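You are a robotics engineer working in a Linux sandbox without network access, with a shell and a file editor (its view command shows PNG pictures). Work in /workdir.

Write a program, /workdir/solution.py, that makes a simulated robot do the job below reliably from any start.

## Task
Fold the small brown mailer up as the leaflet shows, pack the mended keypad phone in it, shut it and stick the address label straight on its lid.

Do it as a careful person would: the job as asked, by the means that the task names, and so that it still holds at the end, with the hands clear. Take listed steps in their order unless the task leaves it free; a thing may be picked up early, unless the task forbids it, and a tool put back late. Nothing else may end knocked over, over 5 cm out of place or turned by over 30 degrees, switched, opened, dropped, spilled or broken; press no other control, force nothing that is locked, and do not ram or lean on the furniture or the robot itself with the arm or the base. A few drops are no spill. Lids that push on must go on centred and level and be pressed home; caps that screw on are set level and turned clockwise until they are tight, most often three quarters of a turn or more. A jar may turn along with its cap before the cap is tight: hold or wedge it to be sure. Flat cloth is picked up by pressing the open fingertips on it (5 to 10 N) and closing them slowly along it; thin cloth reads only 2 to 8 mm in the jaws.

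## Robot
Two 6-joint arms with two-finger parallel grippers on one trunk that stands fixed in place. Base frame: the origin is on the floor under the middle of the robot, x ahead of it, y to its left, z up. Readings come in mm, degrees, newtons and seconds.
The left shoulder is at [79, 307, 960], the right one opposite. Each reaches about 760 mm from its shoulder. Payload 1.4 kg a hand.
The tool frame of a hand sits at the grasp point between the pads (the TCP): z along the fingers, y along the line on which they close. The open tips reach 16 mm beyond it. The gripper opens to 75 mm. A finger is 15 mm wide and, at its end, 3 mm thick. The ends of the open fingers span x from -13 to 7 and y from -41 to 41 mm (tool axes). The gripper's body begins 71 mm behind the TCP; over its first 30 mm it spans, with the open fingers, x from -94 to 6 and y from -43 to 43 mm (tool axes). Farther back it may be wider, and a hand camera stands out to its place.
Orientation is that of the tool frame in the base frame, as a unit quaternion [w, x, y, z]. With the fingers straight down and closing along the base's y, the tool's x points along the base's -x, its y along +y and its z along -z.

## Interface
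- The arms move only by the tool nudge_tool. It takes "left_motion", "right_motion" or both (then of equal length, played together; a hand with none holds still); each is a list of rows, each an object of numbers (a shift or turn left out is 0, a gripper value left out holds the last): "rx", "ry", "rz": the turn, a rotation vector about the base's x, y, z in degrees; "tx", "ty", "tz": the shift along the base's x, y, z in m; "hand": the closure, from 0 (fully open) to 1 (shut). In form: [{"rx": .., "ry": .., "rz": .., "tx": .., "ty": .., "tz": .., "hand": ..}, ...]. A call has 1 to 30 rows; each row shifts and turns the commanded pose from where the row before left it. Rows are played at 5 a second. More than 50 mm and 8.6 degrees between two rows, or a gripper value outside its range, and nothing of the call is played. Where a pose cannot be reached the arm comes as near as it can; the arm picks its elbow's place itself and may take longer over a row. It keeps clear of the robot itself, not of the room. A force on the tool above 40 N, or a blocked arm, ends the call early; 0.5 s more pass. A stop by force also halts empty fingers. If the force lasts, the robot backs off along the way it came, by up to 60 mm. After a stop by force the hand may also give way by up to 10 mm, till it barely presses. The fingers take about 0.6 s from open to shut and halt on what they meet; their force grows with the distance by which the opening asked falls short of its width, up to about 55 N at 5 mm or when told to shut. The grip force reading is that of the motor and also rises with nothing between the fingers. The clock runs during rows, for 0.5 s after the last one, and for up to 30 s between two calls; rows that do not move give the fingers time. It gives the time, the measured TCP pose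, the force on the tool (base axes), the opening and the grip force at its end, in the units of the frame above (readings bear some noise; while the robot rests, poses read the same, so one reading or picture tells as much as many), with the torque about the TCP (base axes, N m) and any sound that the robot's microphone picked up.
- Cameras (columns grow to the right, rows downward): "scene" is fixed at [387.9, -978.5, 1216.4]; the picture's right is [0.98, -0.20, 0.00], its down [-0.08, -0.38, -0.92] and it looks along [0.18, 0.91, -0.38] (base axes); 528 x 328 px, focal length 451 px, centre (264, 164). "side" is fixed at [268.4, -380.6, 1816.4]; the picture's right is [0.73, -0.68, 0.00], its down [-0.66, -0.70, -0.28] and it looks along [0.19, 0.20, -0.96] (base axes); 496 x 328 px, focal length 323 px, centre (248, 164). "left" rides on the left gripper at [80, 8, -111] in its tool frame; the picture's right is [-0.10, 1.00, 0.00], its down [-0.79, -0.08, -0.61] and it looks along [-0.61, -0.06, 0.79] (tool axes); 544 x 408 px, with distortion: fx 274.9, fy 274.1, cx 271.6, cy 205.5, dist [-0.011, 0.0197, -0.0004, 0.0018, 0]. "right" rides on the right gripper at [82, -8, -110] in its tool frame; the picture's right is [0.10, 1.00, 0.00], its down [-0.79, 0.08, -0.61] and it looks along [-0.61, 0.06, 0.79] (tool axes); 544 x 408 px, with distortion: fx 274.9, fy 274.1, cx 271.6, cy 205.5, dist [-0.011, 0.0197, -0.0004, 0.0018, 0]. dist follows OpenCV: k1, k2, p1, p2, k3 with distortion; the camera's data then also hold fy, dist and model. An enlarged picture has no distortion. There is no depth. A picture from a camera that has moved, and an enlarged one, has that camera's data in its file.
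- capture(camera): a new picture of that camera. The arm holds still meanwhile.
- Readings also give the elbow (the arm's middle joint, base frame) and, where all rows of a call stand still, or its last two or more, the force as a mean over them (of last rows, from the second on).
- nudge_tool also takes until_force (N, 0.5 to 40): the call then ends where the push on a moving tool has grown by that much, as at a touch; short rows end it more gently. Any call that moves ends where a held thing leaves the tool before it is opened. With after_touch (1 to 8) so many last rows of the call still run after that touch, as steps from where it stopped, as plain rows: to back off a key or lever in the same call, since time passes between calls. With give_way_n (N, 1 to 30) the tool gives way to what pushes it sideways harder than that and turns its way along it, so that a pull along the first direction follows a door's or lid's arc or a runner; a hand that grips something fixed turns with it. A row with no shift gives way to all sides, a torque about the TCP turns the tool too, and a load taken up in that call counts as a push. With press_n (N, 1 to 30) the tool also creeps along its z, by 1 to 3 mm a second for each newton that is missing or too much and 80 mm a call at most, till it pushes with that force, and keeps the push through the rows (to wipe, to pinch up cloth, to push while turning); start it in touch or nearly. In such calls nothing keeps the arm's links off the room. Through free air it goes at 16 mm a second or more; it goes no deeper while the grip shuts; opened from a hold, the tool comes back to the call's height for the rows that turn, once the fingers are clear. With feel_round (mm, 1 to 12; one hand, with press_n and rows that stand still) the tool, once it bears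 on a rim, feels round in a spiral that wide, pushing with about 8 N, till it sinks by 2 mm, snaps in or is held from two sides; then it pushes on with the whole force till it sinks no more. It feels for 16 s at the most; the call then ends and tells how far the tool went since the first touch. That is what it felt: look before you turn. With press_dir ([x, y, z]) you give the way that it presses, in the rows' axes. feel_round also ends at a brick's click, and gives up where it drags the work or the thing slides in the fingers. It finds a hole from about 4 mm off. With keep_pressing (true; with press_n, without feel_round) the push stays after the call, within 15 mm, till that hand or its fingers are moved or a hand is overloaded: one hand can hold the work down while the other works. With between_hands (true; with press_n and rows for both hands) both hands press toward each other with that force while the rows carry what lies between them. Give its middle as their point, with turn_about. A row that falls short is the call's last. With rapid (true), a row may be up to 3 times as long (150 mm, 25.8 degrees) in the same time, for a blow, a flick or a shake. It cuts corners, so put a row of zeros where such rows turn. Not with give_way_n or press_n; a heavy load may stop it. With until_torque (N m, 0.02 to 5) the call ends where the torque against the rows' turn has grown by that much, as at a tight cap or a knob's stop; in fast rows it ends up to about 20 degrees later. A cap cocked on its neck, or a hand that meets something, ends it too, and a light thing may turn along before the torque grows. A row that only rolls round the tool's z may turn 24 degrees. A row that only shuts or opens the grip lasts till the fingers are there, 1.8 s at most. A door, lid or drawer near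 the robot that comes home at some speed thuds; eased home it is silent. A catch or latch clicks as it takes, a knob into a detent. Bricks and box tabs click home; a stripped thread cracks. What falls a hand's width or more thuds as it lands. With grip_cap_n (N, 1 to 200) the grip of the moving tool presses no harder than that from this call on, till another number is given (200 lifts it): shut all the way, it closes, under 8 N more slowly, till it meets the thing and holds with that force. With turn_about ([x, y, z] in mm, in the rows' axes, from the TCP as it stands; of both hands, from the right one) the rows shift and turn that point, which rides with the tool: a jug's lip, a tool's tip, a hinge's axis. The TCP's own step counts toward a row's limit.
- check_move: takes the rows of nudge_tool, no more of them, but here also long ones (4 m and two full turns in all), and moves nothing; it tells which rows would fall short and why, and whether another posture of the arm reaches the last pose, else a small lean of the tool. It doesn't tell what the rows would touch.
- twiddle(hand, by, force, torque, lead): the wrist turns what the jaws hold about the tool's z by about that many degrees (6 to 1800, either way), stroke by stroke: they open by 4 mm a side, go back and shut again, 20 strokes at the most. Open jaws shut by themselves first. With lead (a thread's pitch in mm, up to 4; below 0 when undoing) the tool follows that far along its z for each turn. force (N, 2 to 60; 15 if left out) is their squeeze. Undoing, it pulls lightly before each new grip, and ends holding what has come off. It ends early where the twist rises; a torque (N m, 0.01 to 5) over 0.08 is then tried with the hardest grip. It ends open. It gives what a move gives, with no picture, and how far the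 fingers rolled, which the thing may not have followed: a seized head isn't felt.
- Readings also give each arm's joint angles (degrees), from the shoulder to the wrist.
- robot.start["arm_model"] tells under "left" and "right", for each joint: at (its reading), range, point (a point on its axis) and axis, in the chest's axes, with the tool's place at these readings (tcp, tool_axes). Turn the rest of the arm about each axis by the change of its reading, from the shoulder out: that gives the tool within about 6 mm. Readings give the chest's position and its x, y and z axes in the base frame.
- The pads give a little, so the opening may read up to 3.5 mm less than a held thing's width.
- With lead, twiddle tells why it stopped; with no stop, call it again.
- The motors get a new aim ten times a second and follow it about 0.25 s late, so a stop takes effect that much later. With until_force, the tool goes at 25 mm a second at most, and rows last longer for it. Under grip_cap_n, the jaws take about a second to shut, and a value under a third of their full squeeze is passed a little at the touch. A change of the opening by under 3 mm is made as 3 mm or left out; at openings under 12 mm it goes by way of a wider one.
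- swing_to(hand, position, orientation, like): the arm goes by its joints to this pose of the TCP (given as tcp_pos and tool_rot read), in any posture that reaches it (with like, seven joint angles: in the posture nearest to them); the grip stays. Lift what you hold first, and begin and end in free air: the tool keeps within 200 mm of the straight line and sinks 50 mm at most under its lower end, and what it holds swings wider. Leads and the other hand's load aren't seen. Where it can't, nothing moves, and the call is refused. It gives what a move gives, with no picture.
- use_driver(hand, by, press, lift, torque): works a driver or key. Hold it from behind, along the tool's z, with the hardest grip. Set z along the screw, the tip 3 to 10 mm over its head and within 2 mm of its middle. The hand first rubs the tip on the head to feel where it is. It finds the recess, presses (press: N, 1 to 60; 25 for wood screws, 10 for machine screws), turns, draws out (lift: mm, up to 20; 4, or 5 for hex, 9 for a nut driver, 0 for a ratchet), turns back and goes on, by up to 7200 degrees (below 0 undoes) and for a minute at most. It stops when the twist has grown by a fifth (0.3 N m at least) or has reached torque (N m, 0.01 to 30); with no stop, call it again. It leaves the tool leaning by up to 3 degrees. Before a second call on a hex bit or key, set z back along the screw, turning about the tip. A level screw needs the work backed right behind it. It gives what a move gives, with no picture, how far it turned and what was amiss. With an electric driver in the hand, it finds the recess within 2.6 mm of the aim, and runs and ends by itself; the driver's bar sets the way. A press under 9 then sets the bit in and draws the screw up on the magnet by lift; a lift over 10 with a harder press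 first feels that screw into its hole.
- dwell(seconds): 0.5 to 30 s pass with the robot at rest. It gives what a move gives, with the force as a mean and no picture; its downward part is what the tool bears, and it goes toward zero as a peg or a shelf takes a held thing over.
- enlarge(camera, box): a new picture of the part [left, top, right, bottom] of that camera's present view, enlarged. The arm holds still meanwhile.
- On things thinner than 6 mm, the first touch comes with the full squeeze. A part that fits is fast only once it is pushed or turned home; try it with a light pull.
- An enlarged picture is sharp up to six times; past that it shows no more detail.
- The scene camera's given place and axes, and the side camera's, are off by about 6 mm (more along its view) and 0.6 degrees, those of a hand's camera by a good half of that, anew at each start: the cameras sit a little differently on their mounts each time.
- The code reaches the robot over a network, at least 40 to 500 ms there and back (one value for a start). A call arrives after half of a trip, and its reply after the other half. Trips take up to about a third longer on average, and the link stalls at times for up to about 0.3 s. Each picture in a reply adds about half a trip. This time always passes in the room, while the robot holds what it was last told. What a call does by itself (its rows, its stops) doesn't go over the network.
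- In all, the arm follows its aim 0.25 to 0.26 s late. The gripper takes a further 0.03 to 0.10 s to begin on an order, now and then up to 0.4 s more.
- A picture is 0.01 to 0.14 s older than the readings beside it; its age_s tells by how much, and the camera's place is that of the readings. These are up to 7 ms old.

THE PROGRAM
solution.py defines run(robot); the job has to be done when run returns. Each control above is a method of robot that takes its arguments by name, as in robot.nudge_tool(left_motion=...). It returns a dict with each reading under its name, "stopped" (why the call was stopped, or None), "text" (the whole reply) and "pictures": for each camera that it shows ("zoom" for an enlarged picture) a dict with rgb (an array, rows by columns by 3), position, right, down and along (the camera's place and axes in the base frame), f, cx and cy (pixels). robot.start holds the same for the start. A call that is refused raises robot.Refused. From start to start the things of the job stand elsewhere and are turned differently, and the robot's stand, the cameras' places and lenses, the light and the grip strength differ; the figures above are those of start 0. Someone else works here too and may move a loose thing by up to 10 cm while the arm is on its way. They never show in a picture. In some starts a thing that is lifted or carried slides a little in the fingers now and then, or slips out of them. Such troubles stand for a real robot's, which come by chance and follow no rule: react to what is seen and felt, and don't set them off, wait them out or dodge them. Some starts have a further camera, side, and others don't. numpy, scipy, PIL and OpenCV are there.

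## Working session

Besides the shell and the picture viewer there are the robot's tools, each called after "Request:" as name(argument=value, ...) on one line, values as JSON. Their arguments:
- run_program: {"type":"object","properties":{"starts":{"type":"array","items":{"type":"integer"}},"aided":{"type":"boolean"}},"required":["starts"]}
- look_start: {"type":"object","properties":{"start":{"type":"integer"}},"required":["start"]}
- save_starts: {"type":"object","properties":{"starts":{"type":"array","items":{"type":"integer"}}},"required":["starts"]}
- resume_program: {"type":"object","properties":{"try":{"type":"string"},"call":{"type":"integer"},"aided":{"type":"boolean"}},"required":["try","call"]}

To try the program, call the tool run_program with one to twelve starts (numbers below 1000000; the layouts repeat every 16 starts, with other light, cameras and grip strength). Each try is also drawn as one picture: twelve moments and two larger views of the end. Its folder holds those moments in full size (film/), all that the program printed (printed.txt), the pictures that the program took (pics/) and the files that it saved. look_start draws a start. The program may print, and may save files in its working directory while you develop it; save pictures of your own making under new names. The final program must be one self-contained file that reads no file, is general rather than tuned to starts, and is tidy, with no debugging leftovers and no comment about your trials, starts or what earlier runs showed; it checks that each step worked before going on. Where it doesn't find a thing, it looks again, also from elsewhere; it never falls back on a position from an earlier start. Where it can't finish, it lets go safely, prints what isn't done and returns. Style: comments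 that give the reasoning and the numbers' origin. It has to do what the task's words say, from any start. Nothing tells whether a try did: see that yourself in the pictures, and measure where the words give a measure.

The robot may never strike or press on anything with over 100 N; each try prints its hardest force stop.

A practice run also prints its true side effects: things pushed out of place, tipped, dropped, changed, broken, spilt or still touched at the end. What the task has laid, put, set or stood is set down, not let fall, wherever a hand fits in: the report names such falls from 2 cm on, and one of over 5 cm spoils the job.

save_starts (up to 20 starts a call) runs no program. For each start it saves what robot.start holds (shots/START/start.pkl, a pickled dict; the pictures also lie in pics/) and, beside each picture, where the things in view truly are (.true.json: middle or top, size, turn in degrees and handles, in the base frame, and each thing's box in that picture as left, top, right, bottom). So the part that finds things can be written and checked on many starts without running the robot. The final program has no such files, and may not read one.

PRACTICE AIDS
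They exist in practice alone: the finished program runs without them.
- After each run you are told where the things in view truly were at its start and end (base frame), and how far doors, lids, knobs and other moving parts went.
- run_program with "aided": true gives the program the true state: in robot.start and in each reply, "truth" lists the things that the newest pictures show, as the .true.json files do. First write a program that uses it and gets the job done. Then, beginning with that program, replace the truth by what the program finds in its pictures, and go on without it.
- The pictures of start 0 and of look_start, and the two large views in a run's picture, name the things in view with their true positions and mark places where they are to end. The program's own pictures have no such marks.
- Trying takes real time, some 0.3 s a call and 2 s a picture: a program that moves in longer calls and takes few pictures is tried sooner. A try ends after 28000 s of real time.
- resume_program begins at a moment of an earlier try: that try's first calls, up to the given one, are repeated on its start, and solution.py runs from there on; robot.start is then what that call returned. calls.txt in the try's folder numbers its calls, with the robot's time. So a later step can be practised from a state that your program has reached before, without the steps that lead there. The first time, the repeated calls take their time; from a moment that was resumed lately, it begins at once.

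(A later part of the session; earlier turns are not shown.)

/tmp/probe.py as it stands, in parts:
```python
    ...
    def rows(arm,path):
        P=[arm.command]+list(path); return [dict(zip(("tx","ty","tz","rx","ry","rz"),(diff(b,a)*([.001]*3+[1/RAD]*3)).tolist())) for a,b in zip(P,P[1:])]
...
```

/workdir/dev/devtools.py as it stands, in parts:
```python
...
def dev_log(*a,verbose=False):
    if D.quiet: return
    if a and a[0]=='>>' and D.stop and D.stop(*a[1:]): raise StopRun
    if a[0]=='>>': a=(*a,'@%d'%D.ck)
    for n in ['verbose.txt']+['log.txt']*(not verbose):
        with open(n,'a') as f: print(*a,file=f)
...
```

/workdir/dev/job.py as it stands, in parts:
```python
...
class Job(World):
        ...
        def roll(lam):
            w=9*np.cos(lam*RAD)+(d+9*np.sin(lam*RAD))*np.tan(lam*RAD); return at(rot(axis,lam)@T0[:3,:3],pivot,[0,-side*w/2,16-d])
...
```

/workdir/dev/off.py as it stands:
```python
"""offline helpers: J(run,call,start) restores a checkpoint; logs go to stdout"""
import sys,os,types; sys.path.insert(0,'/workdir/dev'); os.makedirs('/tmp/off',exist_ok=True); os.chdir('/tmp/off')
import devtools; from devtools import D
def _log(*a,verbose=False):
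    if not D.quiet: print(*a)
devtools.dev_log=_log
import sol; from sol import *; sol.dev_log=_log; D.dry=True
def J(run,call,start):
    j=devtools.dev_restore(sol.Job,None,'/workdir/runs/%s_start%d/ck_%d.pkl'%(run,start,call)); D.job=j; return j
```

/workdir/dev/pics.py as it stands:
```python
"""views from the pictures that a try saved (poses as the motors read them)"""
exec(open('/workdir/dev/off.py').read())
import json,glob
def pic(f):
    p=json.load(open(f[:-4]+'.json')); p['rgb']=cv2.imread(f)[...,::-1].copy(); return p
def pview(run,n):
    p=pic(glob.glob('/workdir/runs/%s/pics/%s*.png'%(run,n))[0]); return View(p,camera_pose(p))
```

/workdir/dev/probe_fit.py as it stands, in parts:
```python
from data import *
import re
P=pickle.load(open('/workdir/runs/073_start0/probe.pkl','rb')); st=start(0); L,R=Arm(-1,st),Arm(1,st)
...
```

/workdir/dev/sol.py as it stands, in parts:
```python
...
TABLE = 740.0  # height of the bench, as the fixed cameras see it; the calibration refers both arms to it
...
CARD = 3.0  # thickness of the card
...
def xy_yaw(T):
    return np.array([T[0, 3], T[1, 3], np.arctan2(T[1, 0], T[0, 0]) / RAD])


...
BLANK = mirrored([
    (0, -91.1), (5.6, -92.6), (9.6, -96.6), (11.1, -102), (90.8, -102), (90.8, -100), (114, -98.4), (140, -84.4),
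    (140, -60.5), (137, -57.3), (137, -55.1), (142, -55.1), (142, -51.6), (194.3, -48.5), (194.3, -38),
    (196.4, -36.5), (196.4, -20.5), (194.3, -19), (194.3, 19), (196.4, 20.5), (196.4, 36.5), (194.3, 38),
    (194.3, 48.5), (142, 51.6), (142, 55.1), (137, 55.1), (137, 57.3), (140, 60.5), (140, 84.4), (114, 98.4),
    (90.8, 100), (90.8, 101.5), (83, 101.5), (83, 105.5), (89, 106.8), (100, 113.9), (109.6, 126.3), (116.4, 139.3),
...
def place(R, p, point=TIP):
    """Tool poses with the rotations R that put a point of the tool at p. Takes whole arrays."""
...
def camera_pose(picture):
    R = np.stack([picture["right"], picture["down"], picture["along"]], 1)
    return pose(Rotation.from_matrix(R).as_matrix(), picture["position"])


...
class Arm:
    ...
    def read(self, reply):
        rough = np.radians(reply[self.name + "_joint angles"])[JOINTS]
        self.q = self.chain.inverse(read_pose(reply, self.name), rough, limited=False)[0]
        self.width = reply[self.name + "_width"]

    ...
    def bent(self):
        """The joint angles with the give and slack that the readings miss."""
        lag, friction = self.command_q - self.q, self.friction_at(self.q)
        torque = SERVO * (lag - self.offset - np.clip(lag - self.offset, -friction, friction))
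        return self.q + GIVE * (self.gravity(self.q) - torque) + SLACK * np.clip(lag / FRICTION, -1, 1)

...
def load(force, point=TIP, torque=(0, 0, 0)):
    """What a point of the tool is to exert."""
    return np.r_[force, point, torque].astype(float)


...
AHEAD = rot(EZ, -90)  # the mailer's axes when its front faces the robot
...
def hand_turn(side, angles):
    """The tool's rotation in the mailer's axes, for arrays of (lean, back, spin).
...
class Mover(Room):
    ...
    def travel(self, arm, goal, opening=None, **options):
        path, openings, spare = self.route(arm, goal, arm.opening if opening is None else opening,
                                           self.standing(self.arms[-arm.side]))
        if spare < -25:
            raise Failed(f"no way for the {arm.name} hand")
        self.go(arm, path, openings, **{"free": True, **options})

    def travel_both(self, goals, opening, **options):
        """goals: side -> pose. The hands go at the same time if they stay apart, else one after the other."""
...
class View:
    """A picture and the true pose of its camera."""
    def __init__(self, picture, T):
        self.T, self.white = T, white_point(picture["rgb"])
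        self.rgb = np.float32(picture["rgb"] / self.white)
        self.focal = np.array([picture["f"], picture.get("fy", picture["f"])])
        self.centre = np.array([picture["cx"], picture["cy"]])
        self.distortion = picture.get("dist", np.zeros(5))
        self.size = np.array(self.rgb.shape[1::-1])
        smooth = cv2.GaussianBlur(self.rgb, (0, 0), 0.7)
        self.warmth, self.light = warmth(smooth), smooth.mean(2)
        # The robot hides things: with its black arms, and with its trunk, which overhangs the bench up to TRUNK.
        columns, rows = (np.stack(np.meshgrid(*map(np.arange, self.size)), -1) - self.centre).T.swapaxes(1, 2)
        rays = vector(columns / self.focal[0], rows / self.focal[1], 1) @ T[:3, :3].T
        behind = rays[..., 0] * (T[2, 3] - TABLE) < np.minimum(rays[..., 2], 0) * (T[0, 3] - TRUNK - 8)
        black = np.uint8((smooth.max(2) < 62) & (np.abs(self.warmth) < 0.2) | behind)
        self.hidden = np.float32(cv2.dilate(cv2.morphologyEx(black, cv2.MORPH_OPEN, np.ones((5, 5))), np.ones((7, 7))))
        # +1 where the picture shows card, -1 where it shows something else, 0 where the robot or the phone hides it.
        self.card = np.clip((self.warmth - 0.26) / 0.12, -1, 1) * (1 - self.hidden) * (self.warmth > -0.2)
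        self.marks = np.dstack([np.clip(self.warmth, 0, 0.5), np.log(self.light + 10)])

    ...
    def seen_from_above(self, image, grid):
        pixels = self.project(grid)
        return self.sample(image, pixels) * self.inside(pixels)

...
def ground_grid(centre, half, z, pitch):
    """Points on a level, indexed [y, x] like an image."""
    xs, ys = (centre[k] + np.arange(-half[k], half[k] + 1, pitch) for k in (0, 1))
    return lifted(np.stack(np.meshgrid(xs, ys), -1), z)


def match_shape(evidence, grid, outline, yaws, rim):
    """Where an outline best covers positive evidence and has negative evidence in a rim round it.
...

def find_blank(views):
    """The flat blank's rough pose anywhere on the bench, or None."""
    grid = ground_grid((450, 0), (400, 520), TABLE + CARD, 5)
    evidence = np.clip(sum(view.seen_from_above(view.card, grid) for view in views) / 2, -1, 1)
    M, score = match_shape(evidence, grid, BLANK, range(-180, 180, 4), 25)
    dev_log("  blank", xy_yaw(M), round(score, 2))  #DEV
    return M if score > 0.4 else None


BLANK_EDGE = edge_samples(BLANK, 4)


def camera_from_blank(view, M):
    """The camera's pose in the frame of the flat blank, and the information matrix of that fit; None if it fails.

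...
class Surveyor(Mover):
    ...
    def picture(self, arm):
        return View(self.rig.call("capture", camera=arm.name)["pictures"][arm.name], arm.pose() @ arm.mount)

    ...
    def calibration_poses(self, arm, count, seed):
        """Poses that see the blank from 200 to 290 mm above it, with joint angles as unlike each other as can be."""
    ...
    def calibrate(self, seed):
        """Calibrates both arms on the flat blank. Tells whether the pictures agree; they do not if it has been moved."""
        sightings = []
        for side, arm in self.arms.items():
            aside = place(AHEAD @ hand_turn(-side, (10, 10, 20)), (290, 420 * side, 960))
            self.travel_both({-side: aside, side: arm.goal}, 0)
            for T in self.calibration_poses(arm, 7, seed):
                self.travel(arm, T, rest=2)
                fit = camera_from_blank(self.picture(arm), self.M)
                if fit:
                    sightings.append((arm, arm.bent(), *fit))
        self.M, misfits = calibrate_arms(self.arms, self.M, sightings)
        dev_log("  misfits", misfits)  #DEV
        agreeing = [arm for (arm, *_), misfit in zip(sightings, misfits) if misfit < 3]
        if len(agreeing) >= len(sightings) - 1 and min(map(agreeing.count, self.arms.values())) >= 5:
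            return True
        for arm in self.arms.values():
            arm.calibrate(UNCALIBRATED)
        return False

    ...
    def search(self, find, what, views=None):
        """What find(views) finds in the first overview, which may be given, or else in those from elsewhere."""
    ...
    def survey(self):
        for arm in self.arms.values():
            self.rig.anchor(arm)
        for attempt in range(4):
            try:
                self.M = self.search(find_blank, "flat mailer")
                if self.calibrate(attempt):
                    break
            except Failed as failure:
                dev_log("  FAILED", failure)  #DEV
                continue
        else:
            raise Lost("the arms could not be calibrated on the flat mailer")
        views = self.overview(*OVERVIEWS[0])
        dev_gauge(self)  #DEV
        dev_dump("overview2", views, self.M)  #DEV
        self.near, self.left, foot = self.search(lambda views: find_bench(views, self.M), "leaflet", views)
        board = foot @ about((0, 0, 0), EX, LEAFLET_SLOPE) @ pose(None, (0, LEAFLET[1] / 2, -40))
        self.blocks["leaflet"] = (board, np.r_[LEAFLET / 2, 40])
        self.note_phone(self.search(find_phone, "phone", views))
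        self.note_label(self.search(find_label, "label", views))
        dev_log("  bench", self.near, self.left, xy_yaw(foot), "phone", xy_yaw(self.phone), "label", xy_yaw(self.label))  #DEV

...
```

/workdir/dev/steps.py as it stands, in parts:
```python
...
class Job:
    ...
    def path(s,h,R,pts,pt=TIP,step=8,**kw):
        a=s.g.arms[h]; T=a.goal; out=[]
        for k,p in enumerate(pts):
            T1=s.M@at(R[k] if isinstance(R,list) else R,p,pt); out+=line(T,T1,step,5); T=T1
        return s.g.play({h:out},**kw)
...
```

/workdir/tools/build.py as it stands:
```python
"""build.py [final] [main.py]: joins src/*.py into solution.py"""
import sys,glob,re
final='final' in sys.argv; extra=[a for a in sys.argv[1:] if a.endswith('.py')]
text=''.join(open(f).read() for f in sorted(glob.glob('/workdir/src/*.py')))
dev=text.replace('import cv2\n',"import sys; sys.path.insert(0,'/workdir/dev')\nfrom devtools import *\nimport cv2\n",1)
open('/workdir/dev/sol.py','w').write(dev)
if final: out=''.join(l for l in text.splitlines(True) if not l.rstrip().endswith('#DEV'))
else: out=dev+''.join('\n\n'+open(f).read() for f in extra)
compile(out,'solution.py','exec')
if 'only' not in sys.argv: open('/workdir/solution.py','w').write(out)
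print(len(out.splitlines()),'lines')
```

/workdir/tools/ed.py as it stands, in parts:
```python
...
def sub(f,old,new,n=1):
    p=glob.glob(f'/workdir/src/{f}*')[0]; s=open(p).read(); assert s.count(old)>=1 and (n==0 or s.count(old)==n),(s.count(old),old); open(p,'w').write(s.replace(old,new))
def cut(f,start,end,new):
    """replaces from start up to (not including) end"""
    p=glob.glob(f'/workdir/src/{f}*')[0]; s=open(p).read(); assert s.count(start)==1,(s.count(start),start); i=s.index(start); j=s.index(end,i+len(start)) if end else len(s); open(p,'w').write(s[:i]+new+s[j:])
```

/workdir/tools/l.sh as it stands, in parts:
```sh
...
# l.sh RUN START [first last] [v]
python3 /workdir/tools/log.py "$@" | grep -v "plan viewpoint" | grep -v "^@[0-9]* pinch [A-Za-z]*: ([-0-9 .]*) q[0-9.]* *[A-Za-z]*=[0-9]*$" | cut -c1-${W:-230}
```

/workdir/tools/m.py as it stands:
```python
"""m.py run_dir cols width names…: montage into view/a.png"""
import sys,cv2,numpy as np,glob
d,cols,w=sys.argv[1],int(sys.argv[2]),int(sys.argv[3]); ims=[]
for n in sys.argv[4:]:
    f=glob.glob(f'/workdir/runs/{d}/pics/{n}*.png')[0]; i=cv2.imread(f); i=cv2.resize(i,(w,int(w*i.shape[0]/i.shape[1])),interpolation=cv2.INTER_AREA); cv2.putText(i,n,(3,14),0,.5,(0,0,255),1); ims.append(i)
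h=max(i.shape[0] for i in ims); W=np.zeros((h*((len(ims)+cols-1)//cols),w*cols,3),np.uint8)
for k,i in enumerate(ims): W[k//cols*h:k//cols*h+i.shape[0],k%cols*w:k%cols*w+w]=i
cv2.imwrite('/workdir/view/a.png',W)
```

```bash
cd /workdir; python3 - <<'E'
import sys; sys.path.insert(0,'/workdir/tools')
from ed import *
cut('50','def find_blank(views):','BLANK_EDGE = ','''def find_blank(views):
    """The flat blank's rough pose anywhere on the bench, or None.

    Each picture votes for the turn on its own: until the arms are calibrated, their sum is too blurred to tell it.
    """
    grid = ground_grid((450, 0), (400, 520), TABLE + CARD, 5)
    layers = [view.seen_from_above(view.card, grid) for view in views]
    yaw = max(range(-180, 180, 6), key=lambda yaw: sum(match_shape(layer, grid, BLANK, [yaw], 25)[1] for layer in layers))
    M, score = match_shape(np.clip(2 * np.mean(layers, 0), -1, 1), grid, BLANK, yaw + np.arange(-4, 5, 4), 25)
    dev_log("  blank", xy_yaw(M), round(score, 2))  #DEV
    return M if score > 0.3 else None


''')
E
cat tools/ed.py; python3 tools/build.py only
cat > /tmp/w/blank2.py <<'E'
exec(open('/workdir/dev/pics.py').read())
import time,re
D.quiet=True
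truth={}
for s in range(16):
    t=json.load(open(glob.glob('/workdir/shots/%d/pics/*scene*.true.json'%s)[0]))
    m=[x for x in t['things'] if x['name']=='small brown mailer'][0]; truth[s]=np.r_[m['centre'][:2],m['yaw']]
def new(views):
    grid = ground_grid((450, 0), (400, 520), TABLE + CARD, 5)
    layers=[view.seen_from_above(view.card, grid) for view in views]
    yaws=np.arange(-180,180,6)
    S=np.array([[match_shape(l,grid,BLANK,[y],25)[1] for l in layers] for y in yaws]).mean(1)
    yaw=yaws[S.argmax()]; second=S[np.abs((yaws-yaw+180)%360-180)>25].max()
    M,score=match_shape(np.clip(2*np.mean(layers,0),-1,1),grid,BLANK,yaw+np.arange(-4,5,4),25)
    return M,score,S.max(),second
seen=set()
for r in sorted(glob.glob('/workdir/runs/0[78]*_start*'),reverse=True):
    run=r.split('/')[-1]; s=int(run.split('start')[1])
    if s in seen: continue
    fs=sorted(f for f in glob.glob(r+'/pics/0[0-9][0-9]_*.png') if re.search(r'_(left|right)',f) and int(f.split('/')[-1][:3])>10)[:14]
    if len(fs)!=14: continue
    seen.add(s)
    vs=[View(pic(f),camera_pose(pic(f))) for f in fs]
    M,sc,a,b=new(vs); out=[]
    D.quiet=False; sol.dev_log=lambda *a,verbose=False: out.append(a)
    ok=[camera_from_blank(v,M) is not None for v in vs]
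    e=lambda M:((xy_yaw(M)-truth[s%16]+180)%360-180).round()
    print(s,e(M),'%.2f %.2f %.2f'%(sc,a,b),sum(ok[:7]),sum(ok[7:]),'res %.2f %.2f'%(np.median([o[2] for o in out[:7]]),np.median([o[2] for o in out[7:]])),'n',min(o[1] for o in out))
E
python3 /tmp/w/blank2.py
```

```text
"""edit helper: sub(file, old, new)"""
import glob
def sub(f,old,new,n=1):
    p=glob.glob(f'/workdir/src/{f}*')[0]; s=open(p).read(); assert s.count(old)>=1 and (n==0 or s.count(old)==n),(s.count(old),old); open(p,'w').write(s.replace(old,new))
def cut(f,start,end,new):
    """replaces from start up to (not including) end"""
    p=glob.glob(f'/workdir/src/{f}*')[0]; s=open(p).read(); assert s.count(start)==1,(s.count(start),start); i=s.index(start); j=s.index(end,i+len(start)) if end else len(s); open(p,'w').write(s[:i]+new+s[j:])
2652 lines
1615 [-2.  7.  1.] 0.87 0.65 0.53 7 7 res 0.10 0.11 n 189
1614 [  5. -11.  -1.] 0.71 0.62 0.51 7 7 res 0.08 0.10 n 198
1613 [ 2. -6.  0.] 0.77 0.61 0.48 7 7 res 0.09 0.07 n 162
1612 [ 7. -2. -3.] 0.85 0.69 0.50 7 7 res 0.08 0.09 n 190
1611 [-7.  6. -2.] 0.79 0.64 0.53 7 7 res 0.10 0.09 n 179
1608 [  2. -21.   3.] 0.78 0.64 0.53 7 7 res 0.09 0.09 n 155
1607 [ 2.  0. -0.] 0.68 0.54 0.47 7 7 res 0.11 0.07 n 145
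1605 [ -5. -14.   0.] 0.74 0.61 0.53 7 7 res 0.10 0.10 n 193
1603 [-1. -1. -2.] 0.60 0.50 0.45 6 7 res 0.10 0.13 n 117
1602 [ 4. 15.  3.] 0.74 0.57 0.48 7 7 res 0.08 0.09 n 117
42 [ 1.  3. -2.] 0.87 0.66 0.51 7 7 res 0.08 0.08 n 178
41 [16.  6.  0.] 0.71 0.58 0.48 6 7 res 0.09 0.12 n 89
38 [ 4. -2.  0.] 0.78 0.64 0.50 6 7 res 0.12 0.12 n 121
36 [-6. -5.  4.] 0.75 0.65 0.55 7 7 res 0.07 0.07 n 185
33 [ 1.  1. -3.] 0.62 0.54 0.47 7 7 res 0.08 0.11 n 143
32 [-8. 11.  0.] 0.81 0.62 0.53 7 7 res 0.09 0.10 n 177
34 [-6. 15.  3.] 0.76 0.56 0.48 7 7 res 0.08 0.09 n 140
28 [ 7. -7. -3.] 0.83 0.67 0.49 7 7 res 0.10 0.14 n 186
23 [-3.  0. -0.] 0.71 0.55 0.49 7 7 res 0.08 0.09 n 139
19 [ 5. -3. -4.] 0.59 0.48 0.44 7 7 res 0.08 0.08 n 103
11 [-2. 11. -2.] 0.79 0.61 0.51 7 7 res 0.08 0.10 n 207
37 [ -5. -19.   0.] 0.73 0.59 0.52 7 7 res 0.09 0.09 n 192
29 [-3. -6.  0.] 0.76 0.60 0.47 7 7 res 0.09 0.08 n 150
30 [  0. -16.   3.] 0.72 0.61 0.50 7 7 res 0.08 0.08 n 202
26 [-4.  8. -2.] 0.89 0.69 0.53 7 7 res 0.09 0.09 n 185
31 [3. 7. 1.] 0.83 0.63 0.51 7 7 res 0.11 0.09 n 167
27 [-2.  6. -2.] 0.74 0.59 0.50 7 7 res 0.10 0.09 n 193
24 [  2. -16.   3.] 0.79 0.66 0.54 7 7 res 0.09 0.09 n 173
21 [ -5. -14.   0.] 0.74 0.61 0.52 7 7 res 0.11 0.10 n 192
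17 [ 6.  1. -3.] 0.64 0.56 0.47 7 7 res 0.09 0.10 n 173
8 [  3. -16.  -1.] 0.79 0.67 0.54 7 7 res 0.08 0.11 n 180
6 [ 4.  3. -4.] 0.78 0.67 0.51 6 7 res 0.13 0.10 n 103
4 [-6. -0.  4.] 0.72 0.63 0.55 7 7 res 0.08 0.09 n 183
2 [ 4. 15.  3.] 0.79 0.60 0.50 7 7 res 0.09 0.09 n 142
0 [-8. 11.  0.] 0.79 0.59 0.50 7 7 res 0.08 0.07 n 170
5 [ -5. -14.   0.] 0.73 0.60 0.53 7 7 res 0.09 0.09 n 202
9 [11.  6.  0.] 0.69 0.58 0.48 7 7 res 0.10 0.12 n 180
```

```bash
cd /workdir; python3 - <<'E'
import sys; sys.path.insert(0,'/workdir/tools')
from ed import *
cut('50','def find_blank(views):','BLANK_EDGE = ','''def find_blank(views):
    """Rough poses of the flat blank anywhere on the bench, the likeliest first; None if it is not seen.

    Each picture votes for the turn on its own: until the arms are calibrated, their sum is too blurred to tell it.
    """
    grid, yaws = ground_grid((450, 0), (400, 520), TABLE + CARD, 5), np.arange(-180, 180, 6)
    layers = [view.seen_from_above(view.card, grid) for view in views]
    votes = np.array([sum(match_shape(layer, grid, BLANK, [yaw], 25)[1] for layer in layers) for yaw in yaws])
    peaks = (votes >= np.roll(votes, 1)) & (votes >= np.roll(votes, -1))
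    matches = [match_shape(np.clip(2 * np.mean(layers, 0), -1, 1), grid, BLANK, yaw + np.arange(-4, 5, 4), 25)
               for yaw in yaws[peaks][np.argsort(-votes[peaks])[:4]]]
    dev_log("  blank", [(xy_yaw(M).round(), round(score, 2)) for M, score in matches[:2]])  #DEV
    return [M for M, score in matches if score > 0.3] or None


''')
cut('70','        sightings = []\n','        self.M, misfits = calibrate_arms','''        shots = []
        for side, arm in self.arms.items():
            aside = place(AHEAD @ hand_turn(-side, (10, 10, 20)), (290, 420 * side, 960))
            self.travel_both({-side: aside, side: arm.goal}, 0)
            for T in self.calibration_poses(arm, 7, seed):
                self.travel(arm, T, rest=2)
                shots.append((arm, arm.bent(), self.picture(arm)))
        for self.M in find_blank([view for *_, view in shots]) or []:  # its outline fits only if the turn is the right one
            sightings = [(arm, q, *fit) for arm, q, view in shots if (fit := camera_from_blank(view, self.M))]
            if len(sightings) >= 10:
                break
        else:
            return False
''')
sub('70','self.M = self.search(find_blank, "flat mailer")','self.M = self.search(find_blank, "flat mailer")[0]')
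E
python3 -V; grep -n "find_blank" -r src dev/*.py tools | grep -v sol.py; python3 tools/m.py 084_start1615 3 520 683_ 698_ 709_ 713_; cat > /tmp/w/clip.py <<'E'
exec(open('/workdir/dev/pics.py').read())
import re
seen=set(); rows=[]
for r in sorted(glob.glob('/workdir/runs/0[5-8]*_start*'),reverse=True):
    s=int(r.split('start')[-1])
    if s in seen: continue
    seen.add(s)
    for side in('left','right'):
        fs=sorted(f for f in glob.glob(r+'/pics/0[0-5][0-9]_%s.png'%side))[1:10]
        if not fs: continue
        vs=[View(pic(f),np.eye(4)@camera_pose(pic(f))) for f in fs]
        b=[np.median((v.rgb*v.white)[(np.abs(v.warmth)<0.03)&(v.light>90)],0) for v in vs]
        rows.append((s,side[0],np.median([v.white for v in vs],0).round(2),np.ptp([v.white for v in vs],axis=0).max().round(2),np.min(b,0).round(),np.max(b,0).round()))
rows.sort(key=lambda r:r[5].max())
for r in rows[:4]+rows[-8:]: print(*r)
rows.sort(key=lambda r:r[2][0]/r[2][2]); print()
for r in rows[:4]+rows[-4:]: print(*r)
rows.sort(key=lambda r:r[3]); print()
for r in rows[-4:]: print(*r)
E
sed -i 's/^import re/import re; np.set_printoptions(precision=2)/' /tmp/w/clip.py; python3 /tmp/w/clip.py
```

```text
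Python 3.13.15
src/50_views.py:107:def find_blank(views):
src/70_survey.py:56:        for self.M in find_blank([view for *_, view in shots]) or []:  # its outline fits only if the turn is the right one
src/70_survey.py:93:                self.M = self.search(find_blank, "flat mailer")[0]
27 l [1.   1.01 0.99] 0.01 [103. 104. 102.] [129. 131. 125.]
42 r [0.98 1.01 1.01] 0.0 [112. 115. 116.] [139. 144. 144.]
1605 l [0.98 1.   1.02] 0.01 [129. 132. 135.] [144. 147. 150.]
3 r [1.05 1.01 0.94] 0.0 [140. 135. 126.] [150. 145. 134.]
36 l [0.98 1.01 1.01] 0.0 [160. 166. 166.] [197. 204. 203.]
30 l [1.01 1.01 0.99] 0.0 [156. 156. 153.] [204. 204. 200.]
9 l [1.01 1.01 0.98] 0.0 [164. 163. 159.] [205. 204. 198.]
15 r [0.94 1.02 1.04] 0.0 [165. 177. 182.] [189. 203. 208.]
19 l [0.94 1.01 1.05] 0.0 [170. 182. 189.] [191. 205. 212.]
23 r [0.97 1.   1.03] 0.0 [169. 174. 179.] [203. 209. 215.]
26 l [1.03 1.   0.97] 0.0 [184. 179. 174.] [216. 210. 205.]
1611 r [0.99 1.02 0.99] 0.0 [179. 185. 178.] [215. 222. 214.]

1615 r [0.91 1.01 1.08] 0.0 [148. 166. 176.] [169. 189. 201.]
28 r [0.93 1.01 1.06] 0.0 [120. 130. 137.] [148. 160. 169.]
1608 l [0.94 0.99 1.07] 0.0 [138. 146. 158.] [171. 180. 195.]
1608 r [0.94 1.   1.06] 0.0 [131. 139. 148.] [152. 160. 171.]
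38 r [1.03 1.03 0.95] 0.01 [126. 126. 115.] [154. 155. 142.]
37 l [1.03 1.02 0.95] 0.01 [143. 141. 131.] [172. 169. 157.]
9 r [1.05 1.01 0.95] 0.01 [152. 146. 137.] [172. 166. 156.]
3 r [1.05 1.01 0.94] 0.0 [140. 135. 126.] [150. 145. 134.]

9 r [1.05 1.01 0.95] 0.01 [152. 146. 137.] [172. 166. 156.]
0 r [0.98 1.01 1.02] 0.02 [133. 136. 133.] [159. 164. 166.]
26 r [1. 1. 1.] 0.02 [173. 174. 173.] [200. 201. 202.]
32 r [1.01 1.   0.99] 0.03 [160. 154. 148.] [194. 191. 189.]
```

View /workdir/view/a.png

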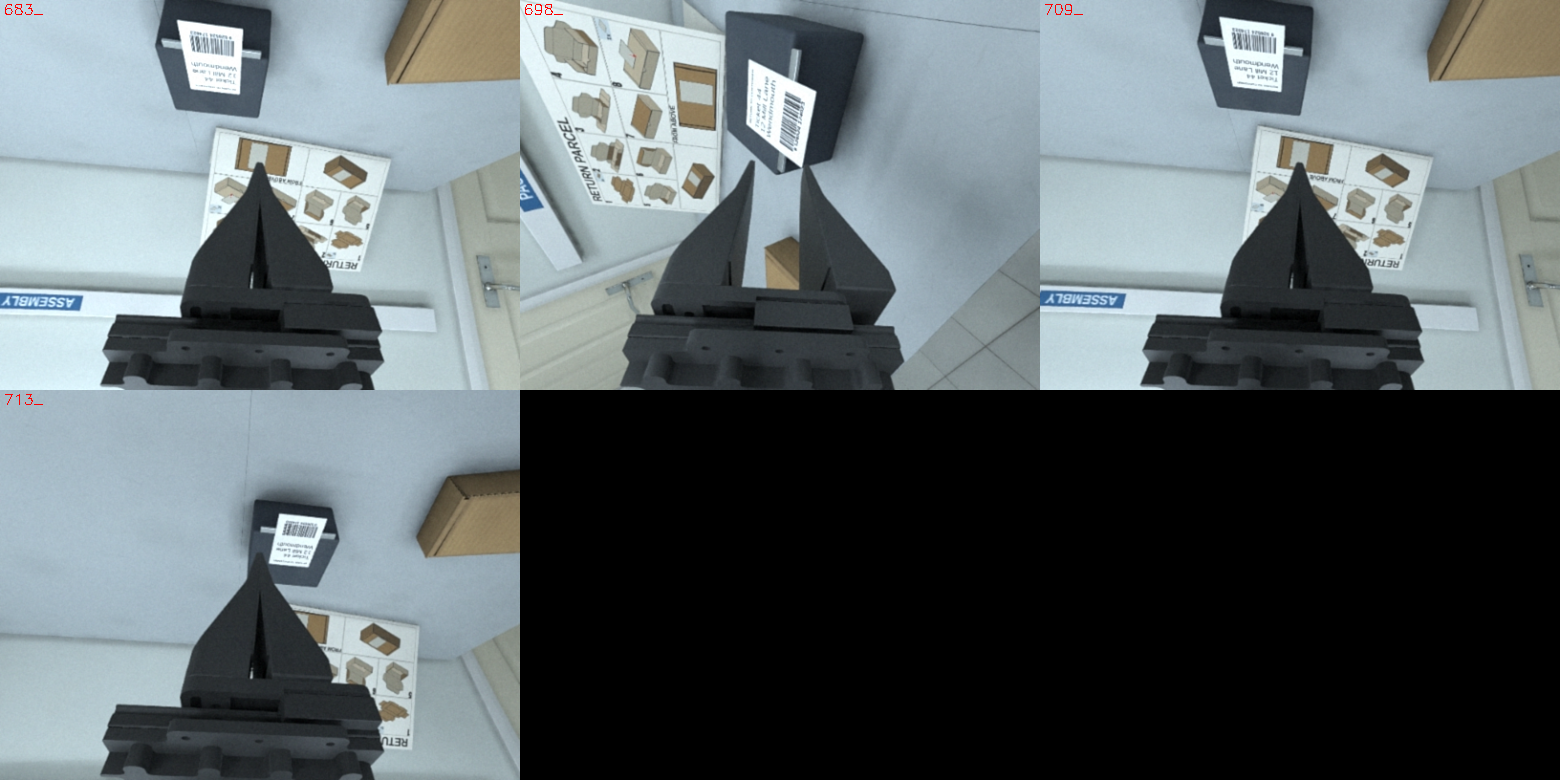

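```bash
cd /workdir; cat src/86_label.py; python3 - <<'E'
exec(open('/workdir/dev/pics.py').read())
p=pic(glob.glob('/workdir/runs/084_start1615/pics/683_*.png')[0])['rgb']
r=p[22:95,195:245].reshape(-1,3); r=r[r.mean(1)>215]; print(np.percentile(r,[5,25,50,75,95],axis=0))
p=pic(glob.glob('/workdir/runs/084_start1615/pics/698_*.png')[0])['rgb']
r=p[70:160,250:300].reshape(-1,3); r=r[r.mean(1)>215]; print(np.percentile(r,[5,25,50,75,95],axis=0))
E
```

```text
# ---------------------------------------------------------------------------------------------------- the label
LABEL_PLACE = pose(None, (18, 1, LID_TOP))  # on the lid, as the leaflet draws it
LABEL_GRIP = np.array([0, 11 - LABEL[1] / 2, 0])  # the fingertips reach 11 mm in; the label overhangs by 25
DROOP = 6  # degrees that the label hangs lower than the fingers point


def label_grip(x, back=0, up=0, laying=False):
    """The tool's pose at a level label, for x: its pitch, its yaw, and the side that the camera is on.

    For laying, the hand turns such that the label, which then sticks out along the fingers, has its far edge level.
    """
    slope = laying * (90 - x[..., 0] + DROOP)
    yaw = turned("XZX", -slope, x[..., 1], slope)
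    return place(yaw @ hand_turn(1, vector(0, x[..., 0], np.where(x[..., 2] < 0, -90, 90))), LABEL_GRIP - yaw @ EY * back + EZ * up)


class Labeller(Packer):
    def stick_label(self):
        """One grip has to do for peeling the label off its feeder and for laying it on the lid."""
        arm = self.arms[1 if self.label[1, 3] < 60 else -1]
        helper, blocks = self.arms[-arm.side], self.blocks

        def make(x):
            return np.stack([inv(self.M) @ self.label @ label_grip(x, *key) for key in ((45, 50), (8, 3), (-10, 90))]
                            + [LABEL_PLACE @ label_grip(x, *key, True) for key in ((-15, 85), (0, 10), (45, 45))], 1)

        self.blocks = self.all_but("label")
        try:
            path, x = self.best(arm, make, [57, 0, 0], [14, 50, 1], 20, touch=["lid"], pull=12)
        finally:
            self.blocks = blocks
        press = self.best(helper, lambda x: LABEL_PLACE @ place(hand_turn(helper.side, x[:, 2:]), lifted(x[:, :2]))[:, None],
                          [0, 20, 25, -5, 60], [18, 14, 30, 30, 70], 0, touch=["lid"], other=swept(arm, self.M @ path[4:], 20))[0][0]
        yield
        self.peel(arm, x)
        self.lay(arm, x, Hold(helper, press, 0, 6))
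        self.dab(helper)

    def peel(self, arm, x):
        self.travel(arm, self.label @ label_grip(x, 45, 50), 26, cap=20, rest=2)
        seen = find_label([self.picture(arm)], 3)
        dev_log("  close-up", None if seen is None else diff(seen, self.label) * (1, 1, 1, 57, 57, 57))  #DEV
        if seen is None or np.linalg.norm(seen[:3, 3] - self.label[:3, 3]) > 20:
            raise Failed("the label is not where it was")
        self.via(arm, [seen @ label_grip(x, *key) for key in ((36, 18), (16, 6), (0, 0))], step=7, free=True)
        self.exact(arm)
        self.stay(arm, 8, 0)
        dev_label(self, "gripped")  #DEV
        self.via(arm, [seen @ label_grip(x, *key) for key in ((0, 25), (-5, 45), (-10, 70), (-10, 100))], step=4)
        self.blocks = self.all_but("label")
        dev_label(self, "peeled")  #DEV

    def lay(self, arm, x, press):
        """Sets the label's far end on the lid, lowers the rest, and lets go while the other hand presses on it."""
        ahead, slope = rot(EZ, x[1]) @ EY, 90 - x[0] + DROOP

        def sloping(angle, up=0):  # the label, tipped about its far edge
            return shift(self.M @ LABEL_PLACE @ about(EY * LABEL[1] / 2, -EX, angle), EZ * up)

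        held = inv(label_grip(x)) @ about(LABEL_GRIP, np.cross(EZ, ahead), slope)
        self.travel(arm, sloping(slope, 35) @ inv(held))
        held = self.label_in_hand(arm, held)
        dev_label(self, "looked at")  #DEV
        T = sloping(slope, 2) @ inv(held)
        grip = apply(inv(held), TIP)
        self.via(arm, [shift(T, 5 * EZ)], free=True)
        self.exact(arm)
        dev_label(self, "over")  #DEV
        path = [place(T[:3, :3], apply(sloping(angle, 2), grip)) for angle in np.linspace(slope, 6, 4)]
        self.via(arm, path, step=4)
        dev_label(self, "laid")  #DEV
        self.hold(press)
        back = self.M[:3, :3] @ -ahead
        self.stay(arm, 3, 14)
        self.via(arm, [shift(path[-1], 30 * back)], step=3, rest=0)
        dev_label(self, "let go")  #DEV
        self.via(arm, [shift(path[-1], 45 * back + 45 * EZ)], step=12, rest=0)
        self.unhold(press.arm)
        self.travel(arm, self.parking(arm.side), 0, rest=0)

    def label_in_hand(self, arm, held):
        """The label's pose in the tool's frame, as the other hand sees it."""
        helper, L = self.arms[-arm.side], arm.pose() @ held

        def make(x):
            return L @ pose(from_rotvec(x[3:] * RAD), x[:3])

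        for like in ([15, 95, 230], [30, 70, 260]):
            self.travel(helper, self.viewpoint(helper, L[:3, 3], like, self.standing(arm)), 0, rest=2)
            x, share = fit_label([self.picture(helper)], make, np.zeros(6), [5, 5, 3, 4, 2, 6], (16, 10, 6, 4, 3))
            dev_log("  in hand", x, round(share, 2))  #DEV
            if share > 0.5:
                return inv(arm.pose()) @ make(x)
        raise Failed("the label is not in the hand")

    def label_on_lid(self, views):
        """How far the label lies off its place (X, Y and yaw), or None if the lid does not show it."""
        lid = self.M @ frames(self.angles)["lid"] @ inv(frames({"back": 90, "lid": 90})["lid"]) @ LABEL_PLACE
        x, share = fit_label(views, lambda x: lid @ level(*x), np.zeros(4), [10, 10, 10, 2], (16, 10, 6, 4, 3))
        dev_log("  on lid", x, round(share, 2))  #DEV
        white = [view.sample(view.warmth, view.project(apply(lid @ level(*x), lifted(rectangle(40, 70))))) < 0.2 for view in views]
        return x[:3] if share > 0.3 and np.mean(white) > 0.7 else None

    def dab(self, arm):
        """Presses the label on all over, from the end that stuck first. Wiping would drag the light parcel along."""
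        def make(x):
            return LABEL_PLACE @ place(hand_turn(arm.side, vector(0, x[:, :1], 0)), [(0, 36, 0), (0, -37, 0)])

        ends = self.best(arm, make, [10], [20], 46, touch=["lid"])[0]
        self.travel(arm, self.M @ shift(ends[0], 40 * EZ), 16, cap=20, rest=0)
        self.via(arm, [self.M @ shift(ends[0], 12 * EZ)], step=14, free=True)
        spots = np.linspace(*ends, 5)
        for opening, row in ((16, spots), (46, spots[::-1])):
            self.work(arm, [shift(T, up * EZ) for T in row for up in (12, 5, 1, 0, 0, 0, 12)], opening,
                      [-force * EZ for T in row for force in (0, 0, 3, 7, 7, 7, 0)], rest=0)
        dev_label(self, "dabbed")  #DEV
        self.unhold(arm)
[[213. 226. 234.]
 [247. 252. 253.]
 [253. 255. 255.]
 [255. 255. 255.]
 [255. 255. 255.]]
[[212. 226. 233.]
 [244. 252. 253.]
 [250. 255. 255.]
 [252. 255. 255.]
 [255. 255. 255.]]
```

```bash
cd /workdir; cat runs/084_start1607/printed.txt; awk 'NR>=830' runs/084_start1607/calls.txt | cut -c1-110 | head -70; ls runs/084_start1607/pics | grep png | tail -22 | tr '\n' ' '
```

```text
Looking again: the phone is not in the hand
Giving up: the label is not to be seen
Not done: the label is not on the lid
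785_left.png 786_right.png 802_left.png 803_right.png 835_left.png 836_right.png 839_right.png 848_left.png 870_left.png 871_right.png 873_left.png 874_right.png 876_left.png 877_right.png 879_left.png 880_right.png 882_left.png 883_right.png 885_left.png 886_right.png 888_left.png 889_right.png 
```

```bash
cd /workdir; python3 - <<'E'
import sys; sys.path.insert(0,'/workdir/tools')
from ed import *
sub('50','''        self.rgb = np.float32(picture["rgb"] / self.white)
''','''        self.rgb = np.float32(picture["rgb"] / self.white)
        # A colour that is burnt out was truly brighter. Left as it is, it would tint the label.
        self.rgb = np.where(picture["rgb"] > 240, self.rgb.max(2, keepdims=True), self.rgb)
''')
E
wc -l runs/084_start1607/calls.txt; tail -c 2500 runs/084_start1607/calls.txt; python3 tools/m.py 084_start1607 4 400 835_ 836_ 839_ 848_ 870_ 871_ 873_ 874_ 876_ 877_ 888_ 889_
```

```text
823 runs/084_start1607/calls.txt
16 1594.7 s dwell
717 1597.3 s nudge_tool
718 1598.5 s nudge_tool
719 1600.7 s nudge_tool
720 1602.7 s nudge_tool
721 1608.3 s nudge_tool
722 1608.5 s capture
723 1609.0 s capture
724 1614.0 s nudge_tool
725 1618.6 s nudge_tool
726 1622.8 s nudge_tool
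727 1624.5 s nudge_tool
728 1626.3 s nudge_tool
729 1628.6 s nudge_tool
730 1630.9 s nudge_tool
731 1635.5 s nudge_tool
732 1641.3 s dwell
733 1644.1 s nudge_tool
734 1645.7 s nudge_tool
735 1647.9 s nudge_tool
736 1649.9 s nudge_tool
737 1655.3 s nudge_tool
738 1655.5 s capture
739 1656.0 s capture
740 1660.8 s nudge_tool
741 1664.8 s nudge_tool
742 1666.2 s nudge_tool
743 1667.8 s nudge_tool
744 1669.0 s nudge_tool
745 1670.7 s nudge_tool
746 1671.9 s nudge_tool
747 1673.2 s nudge_tool
748 1674.6 s nudge_tool
749 1675.8 s nudge_tool
750 1677.3 s nudge_tool
751 1678.3 s nudge_tool
752 1679.9 s nudge_tool
753 1681.2 s nudge_tool
754 1682.3 s nudge_tool
755 1683.5 s nudge_tool
756 1684.7 s nudge_tool
757 1685.9 s nudge_tool
758 1688.0 s nudge_tool
759 1689.6 s nudge_tool
760 1691.2 s nudge_tool
761 1692.8 s nudge_tool
762 1694.3 s nudge_tool
763 1695.9 s nudge_tool
764 1711.6 s dwell
765 1713.2 s nudge_tool
766 1715.7 s nudge_tool
767 1719.3 s nudge_tool
768 1720.3 s swing_to
769 1721.3 s swing_to
770 1721.6 s capture
771 1722.0 s capture
772 1726.7 s nudge_tool
773 1732.3 s nudge_tool
774 1732.5 s capture
775 1736.5 s nudge_tool
776 1739.2 s nudge_tool
777 1741.8 s nudge_tool
778 1747.2 s nudge_tool
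779 1749.8 s nudge_tool
780 1750.8 s swing_to
781 1754.9 s nudge_tool
782 1755.9 s swing_to
783 1756.2 s capture
784 1758.5 s nudge_tool
785 1759.4 s nudge_tool
786 1762.6 s nudge_tool
787 1764.8 s nudge_tool
788 1766.5 s nudge_tool
789 1768.4 s nudge_tool
790 1770.2 s nudge_tool
791 1771.3 s nudge_tool
792 1772.3 s nudge_tool
793 1774.3 s nudge_tool
794 1780.2 s nudge_tool
795 1781.3 s swing_to
796 1785.1 s nudge_tool
797 1786.5 s nudge_tool
798 1793.2 s nudge_tool
799 1796.0 s nudge_tool
800 1802.8 s nudge_tool
801 1805.6 s nudge_tool
802 1807.5 s nudge_tool
803 1812.1 s nudge_tool
804 1812.4 s capture
805 1812.8 s capture
806 1818.8 s nudge_tool
807 1819.0 s capture
808 1819.5 s capture
809 1821.6 s nudge_tool
810 1821.9 s capture
811 1822.3 s capture
812 1824.7 s nudge_tool
813 1825.0 s capture
814 1825.4 s capture
815 1827.8 s nudge_tool
816 1828.0 s capture
817 1828.4 s capture
818 1831.8 s nudge_tool
819 1832.1 s capture
820 1832.5 s capture
821 1835.2 s nudge_tool
822 1835.5 s capture
823 1836.1 s capture
```

View /workdir/view/a.png

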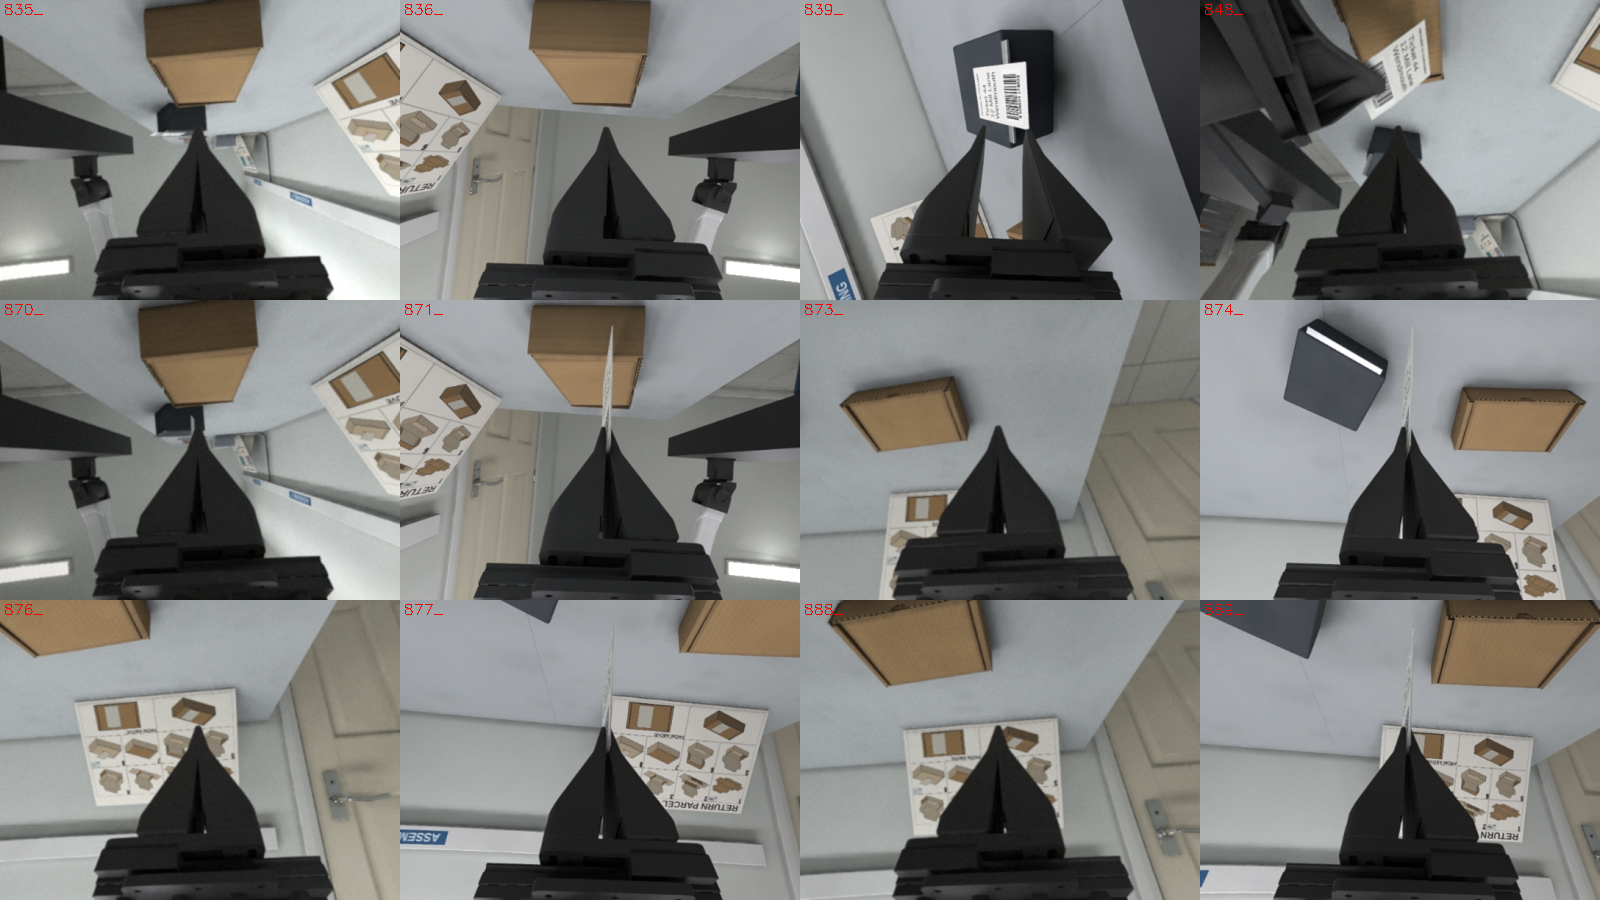

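```bash
cd /workdir; ls runs/084_start1607/film; python3 tools/m.py 084_start1607 2 800 848_ 839_; cp view/a.png view/b.png; python3 - <<'E'
import json,glob
for n in ('839','848'):
    p=json.load(open(glob.glob('/workdir/runs/084_start1607/pics/%s_*.json'%n)[0])); print({k:p[k] for k in ('position','right','down','along')})
E
for r in runs/08[0-3]_*; do echo $r; grep -hE "in hand|on lid|~ (laid|let go|over)" $r/log.txt | cut -c1-150; grep -h "plan stick_label" $r/verbose.txt | tail -2 | cut -c1-90; done 2>/dev/null | grep -v "^$" | tail -120 | grep -E "runs|plan|in hand" | tail -70
```

```text
00_0s.png
01_51s.png
02_104s.png
03_176s.png
04_284s.png
05_449s.png
06_627s.png
07_816s.png
08_1011s.png
09_1246s.png
10_1537s.png
11_1836s.png
{'position': [122.7, -216.2, 944.4], 'right': [-0.4627, 0.3249, -0.8248], 'down': [0.1334, 0.9454, 0.2975], 'along': [0.8764, 0.0277, -0.4807]}
{'position': [431.8, 140.1, 1041.4], 'right': [0.9863, -0.1631, -0.0257], 'down': [-0.0685, -0.5455, 0.8353], 'along': [-0.1502, -0.8221, -0.5492]}
runs/080_start32
runs/080_start34
runs/080_start37
runs/080_start41
runs/081_start11
  in hand [ 1.2 -3.6  1.1 -0.8  0.7 -0.5] 0.82
  plan stick_label right [57  0  0] tuck 7 feeder 9 front 10
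  plan stick_label left [ 0 19 27 -4 63] Lwing 15 back 15 Lin 17
runs/081_start19
runs/081_start32
runs/081_start34
runs/081_start41
runs/082_start19
  in hand [ 9.  -8.7  4.2  0.9 -1.1 -6.3] 0.81
  plan stick_label right [ 45 -15   0] tuck 5 reach 5 feeder 6
  plan stick_label left [ 0 20 33 -4 65] other arm 13 Lwing 15 back 16
runs/082_start23
  in hand [  1.2 -12.8   3.5  -0.3  -0.7  -3.1] 0.78
  plan stick_label right [ 55 -18   0] tuck 0 own arm 0 front 1
  plan stick_label left [ 0 20 25 -5 60] other arm 14 back 15 Lin 17
runs/082_start28
  in hand [ 5.6  4.8  3.2 -0.2  0.4 -0.8] 0.87
  plan stick_label right [56  0  0] tuck 7 feeder 9 front 10
  plan stick_label left [ 0 20 25 -5 60] back 15 Lwing 16 Lin 17
runs/082_start32
runs/082_start34
  in hand [ 8.  -4.3 -0.   1.5 -0.9 -7.5] 0.89
  plan stick_label right [ 43 -12   0] reach 6 feeder 6 own arm 6
  plan stick_label left [ 0 21 23 -5 64] other arm 12 back 15 Lwing 16
runs/082_start41
runs/083_start32
  in hand [ 2.3 -0.6  2.6 -0.9  0.7 -0.7] 0.82
  plan stick_label right [57  0  0] tuck 7 feeder 9 front 10
  plan stick_label left [-1 19 26 -1 59] Lwing 16 back 16 Lin 17
runs/083_start33
  in hand [-3.8  0.8  2.6  0.   0.4  1.6] 0.89
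  plan stick_label right [56  1  0] tuck 7 feeder 9 front 10
  plan stick_label left [ 0 20 25 -5 60] Lwing 15 back 15 Lin 17
runs/083_start36
  in hand [-1.5  2.5  3.5  0.8  0.1  1.1] 0.87
  plan stick_label right [56  1  0] tuck 7 feeder 9 front 10
  plan stick_label left [ 0 20 25 -5 60] back 15 Lwing 16 Lin 17
runs/083_start38
  in hand [-0.4  1.4  1.   0.6 -0.3  0.9] 0.88
  plan stick_label right [57  0  0] tuck 7 feeder 9 front 10
  plan stick_label left [ 0 20 25 -5 60] back 15 Lin 17 Lwing 17
runs/083_start41
  in hand [-4.6 -0.4  3.  -0.9  0.4  0.3] 0.85
  plan stick_label right [57  0  0] tuck 7 feeder 9 front 10
  plan stick_label left [ 0 20 25 -5 60] back 15 Lin 17 Lwing 17
runs/083_start42
  in hand [ 0.7 -0.5  2.2 -0.1  0.4 -0.9] 0.88
  plan stick_label right [57  0  0] tuck 6 feeder 9 front 10
  plan stick_label left [ 0 20 25 -5 60] back 15 Lin 17 Lwing 17
```

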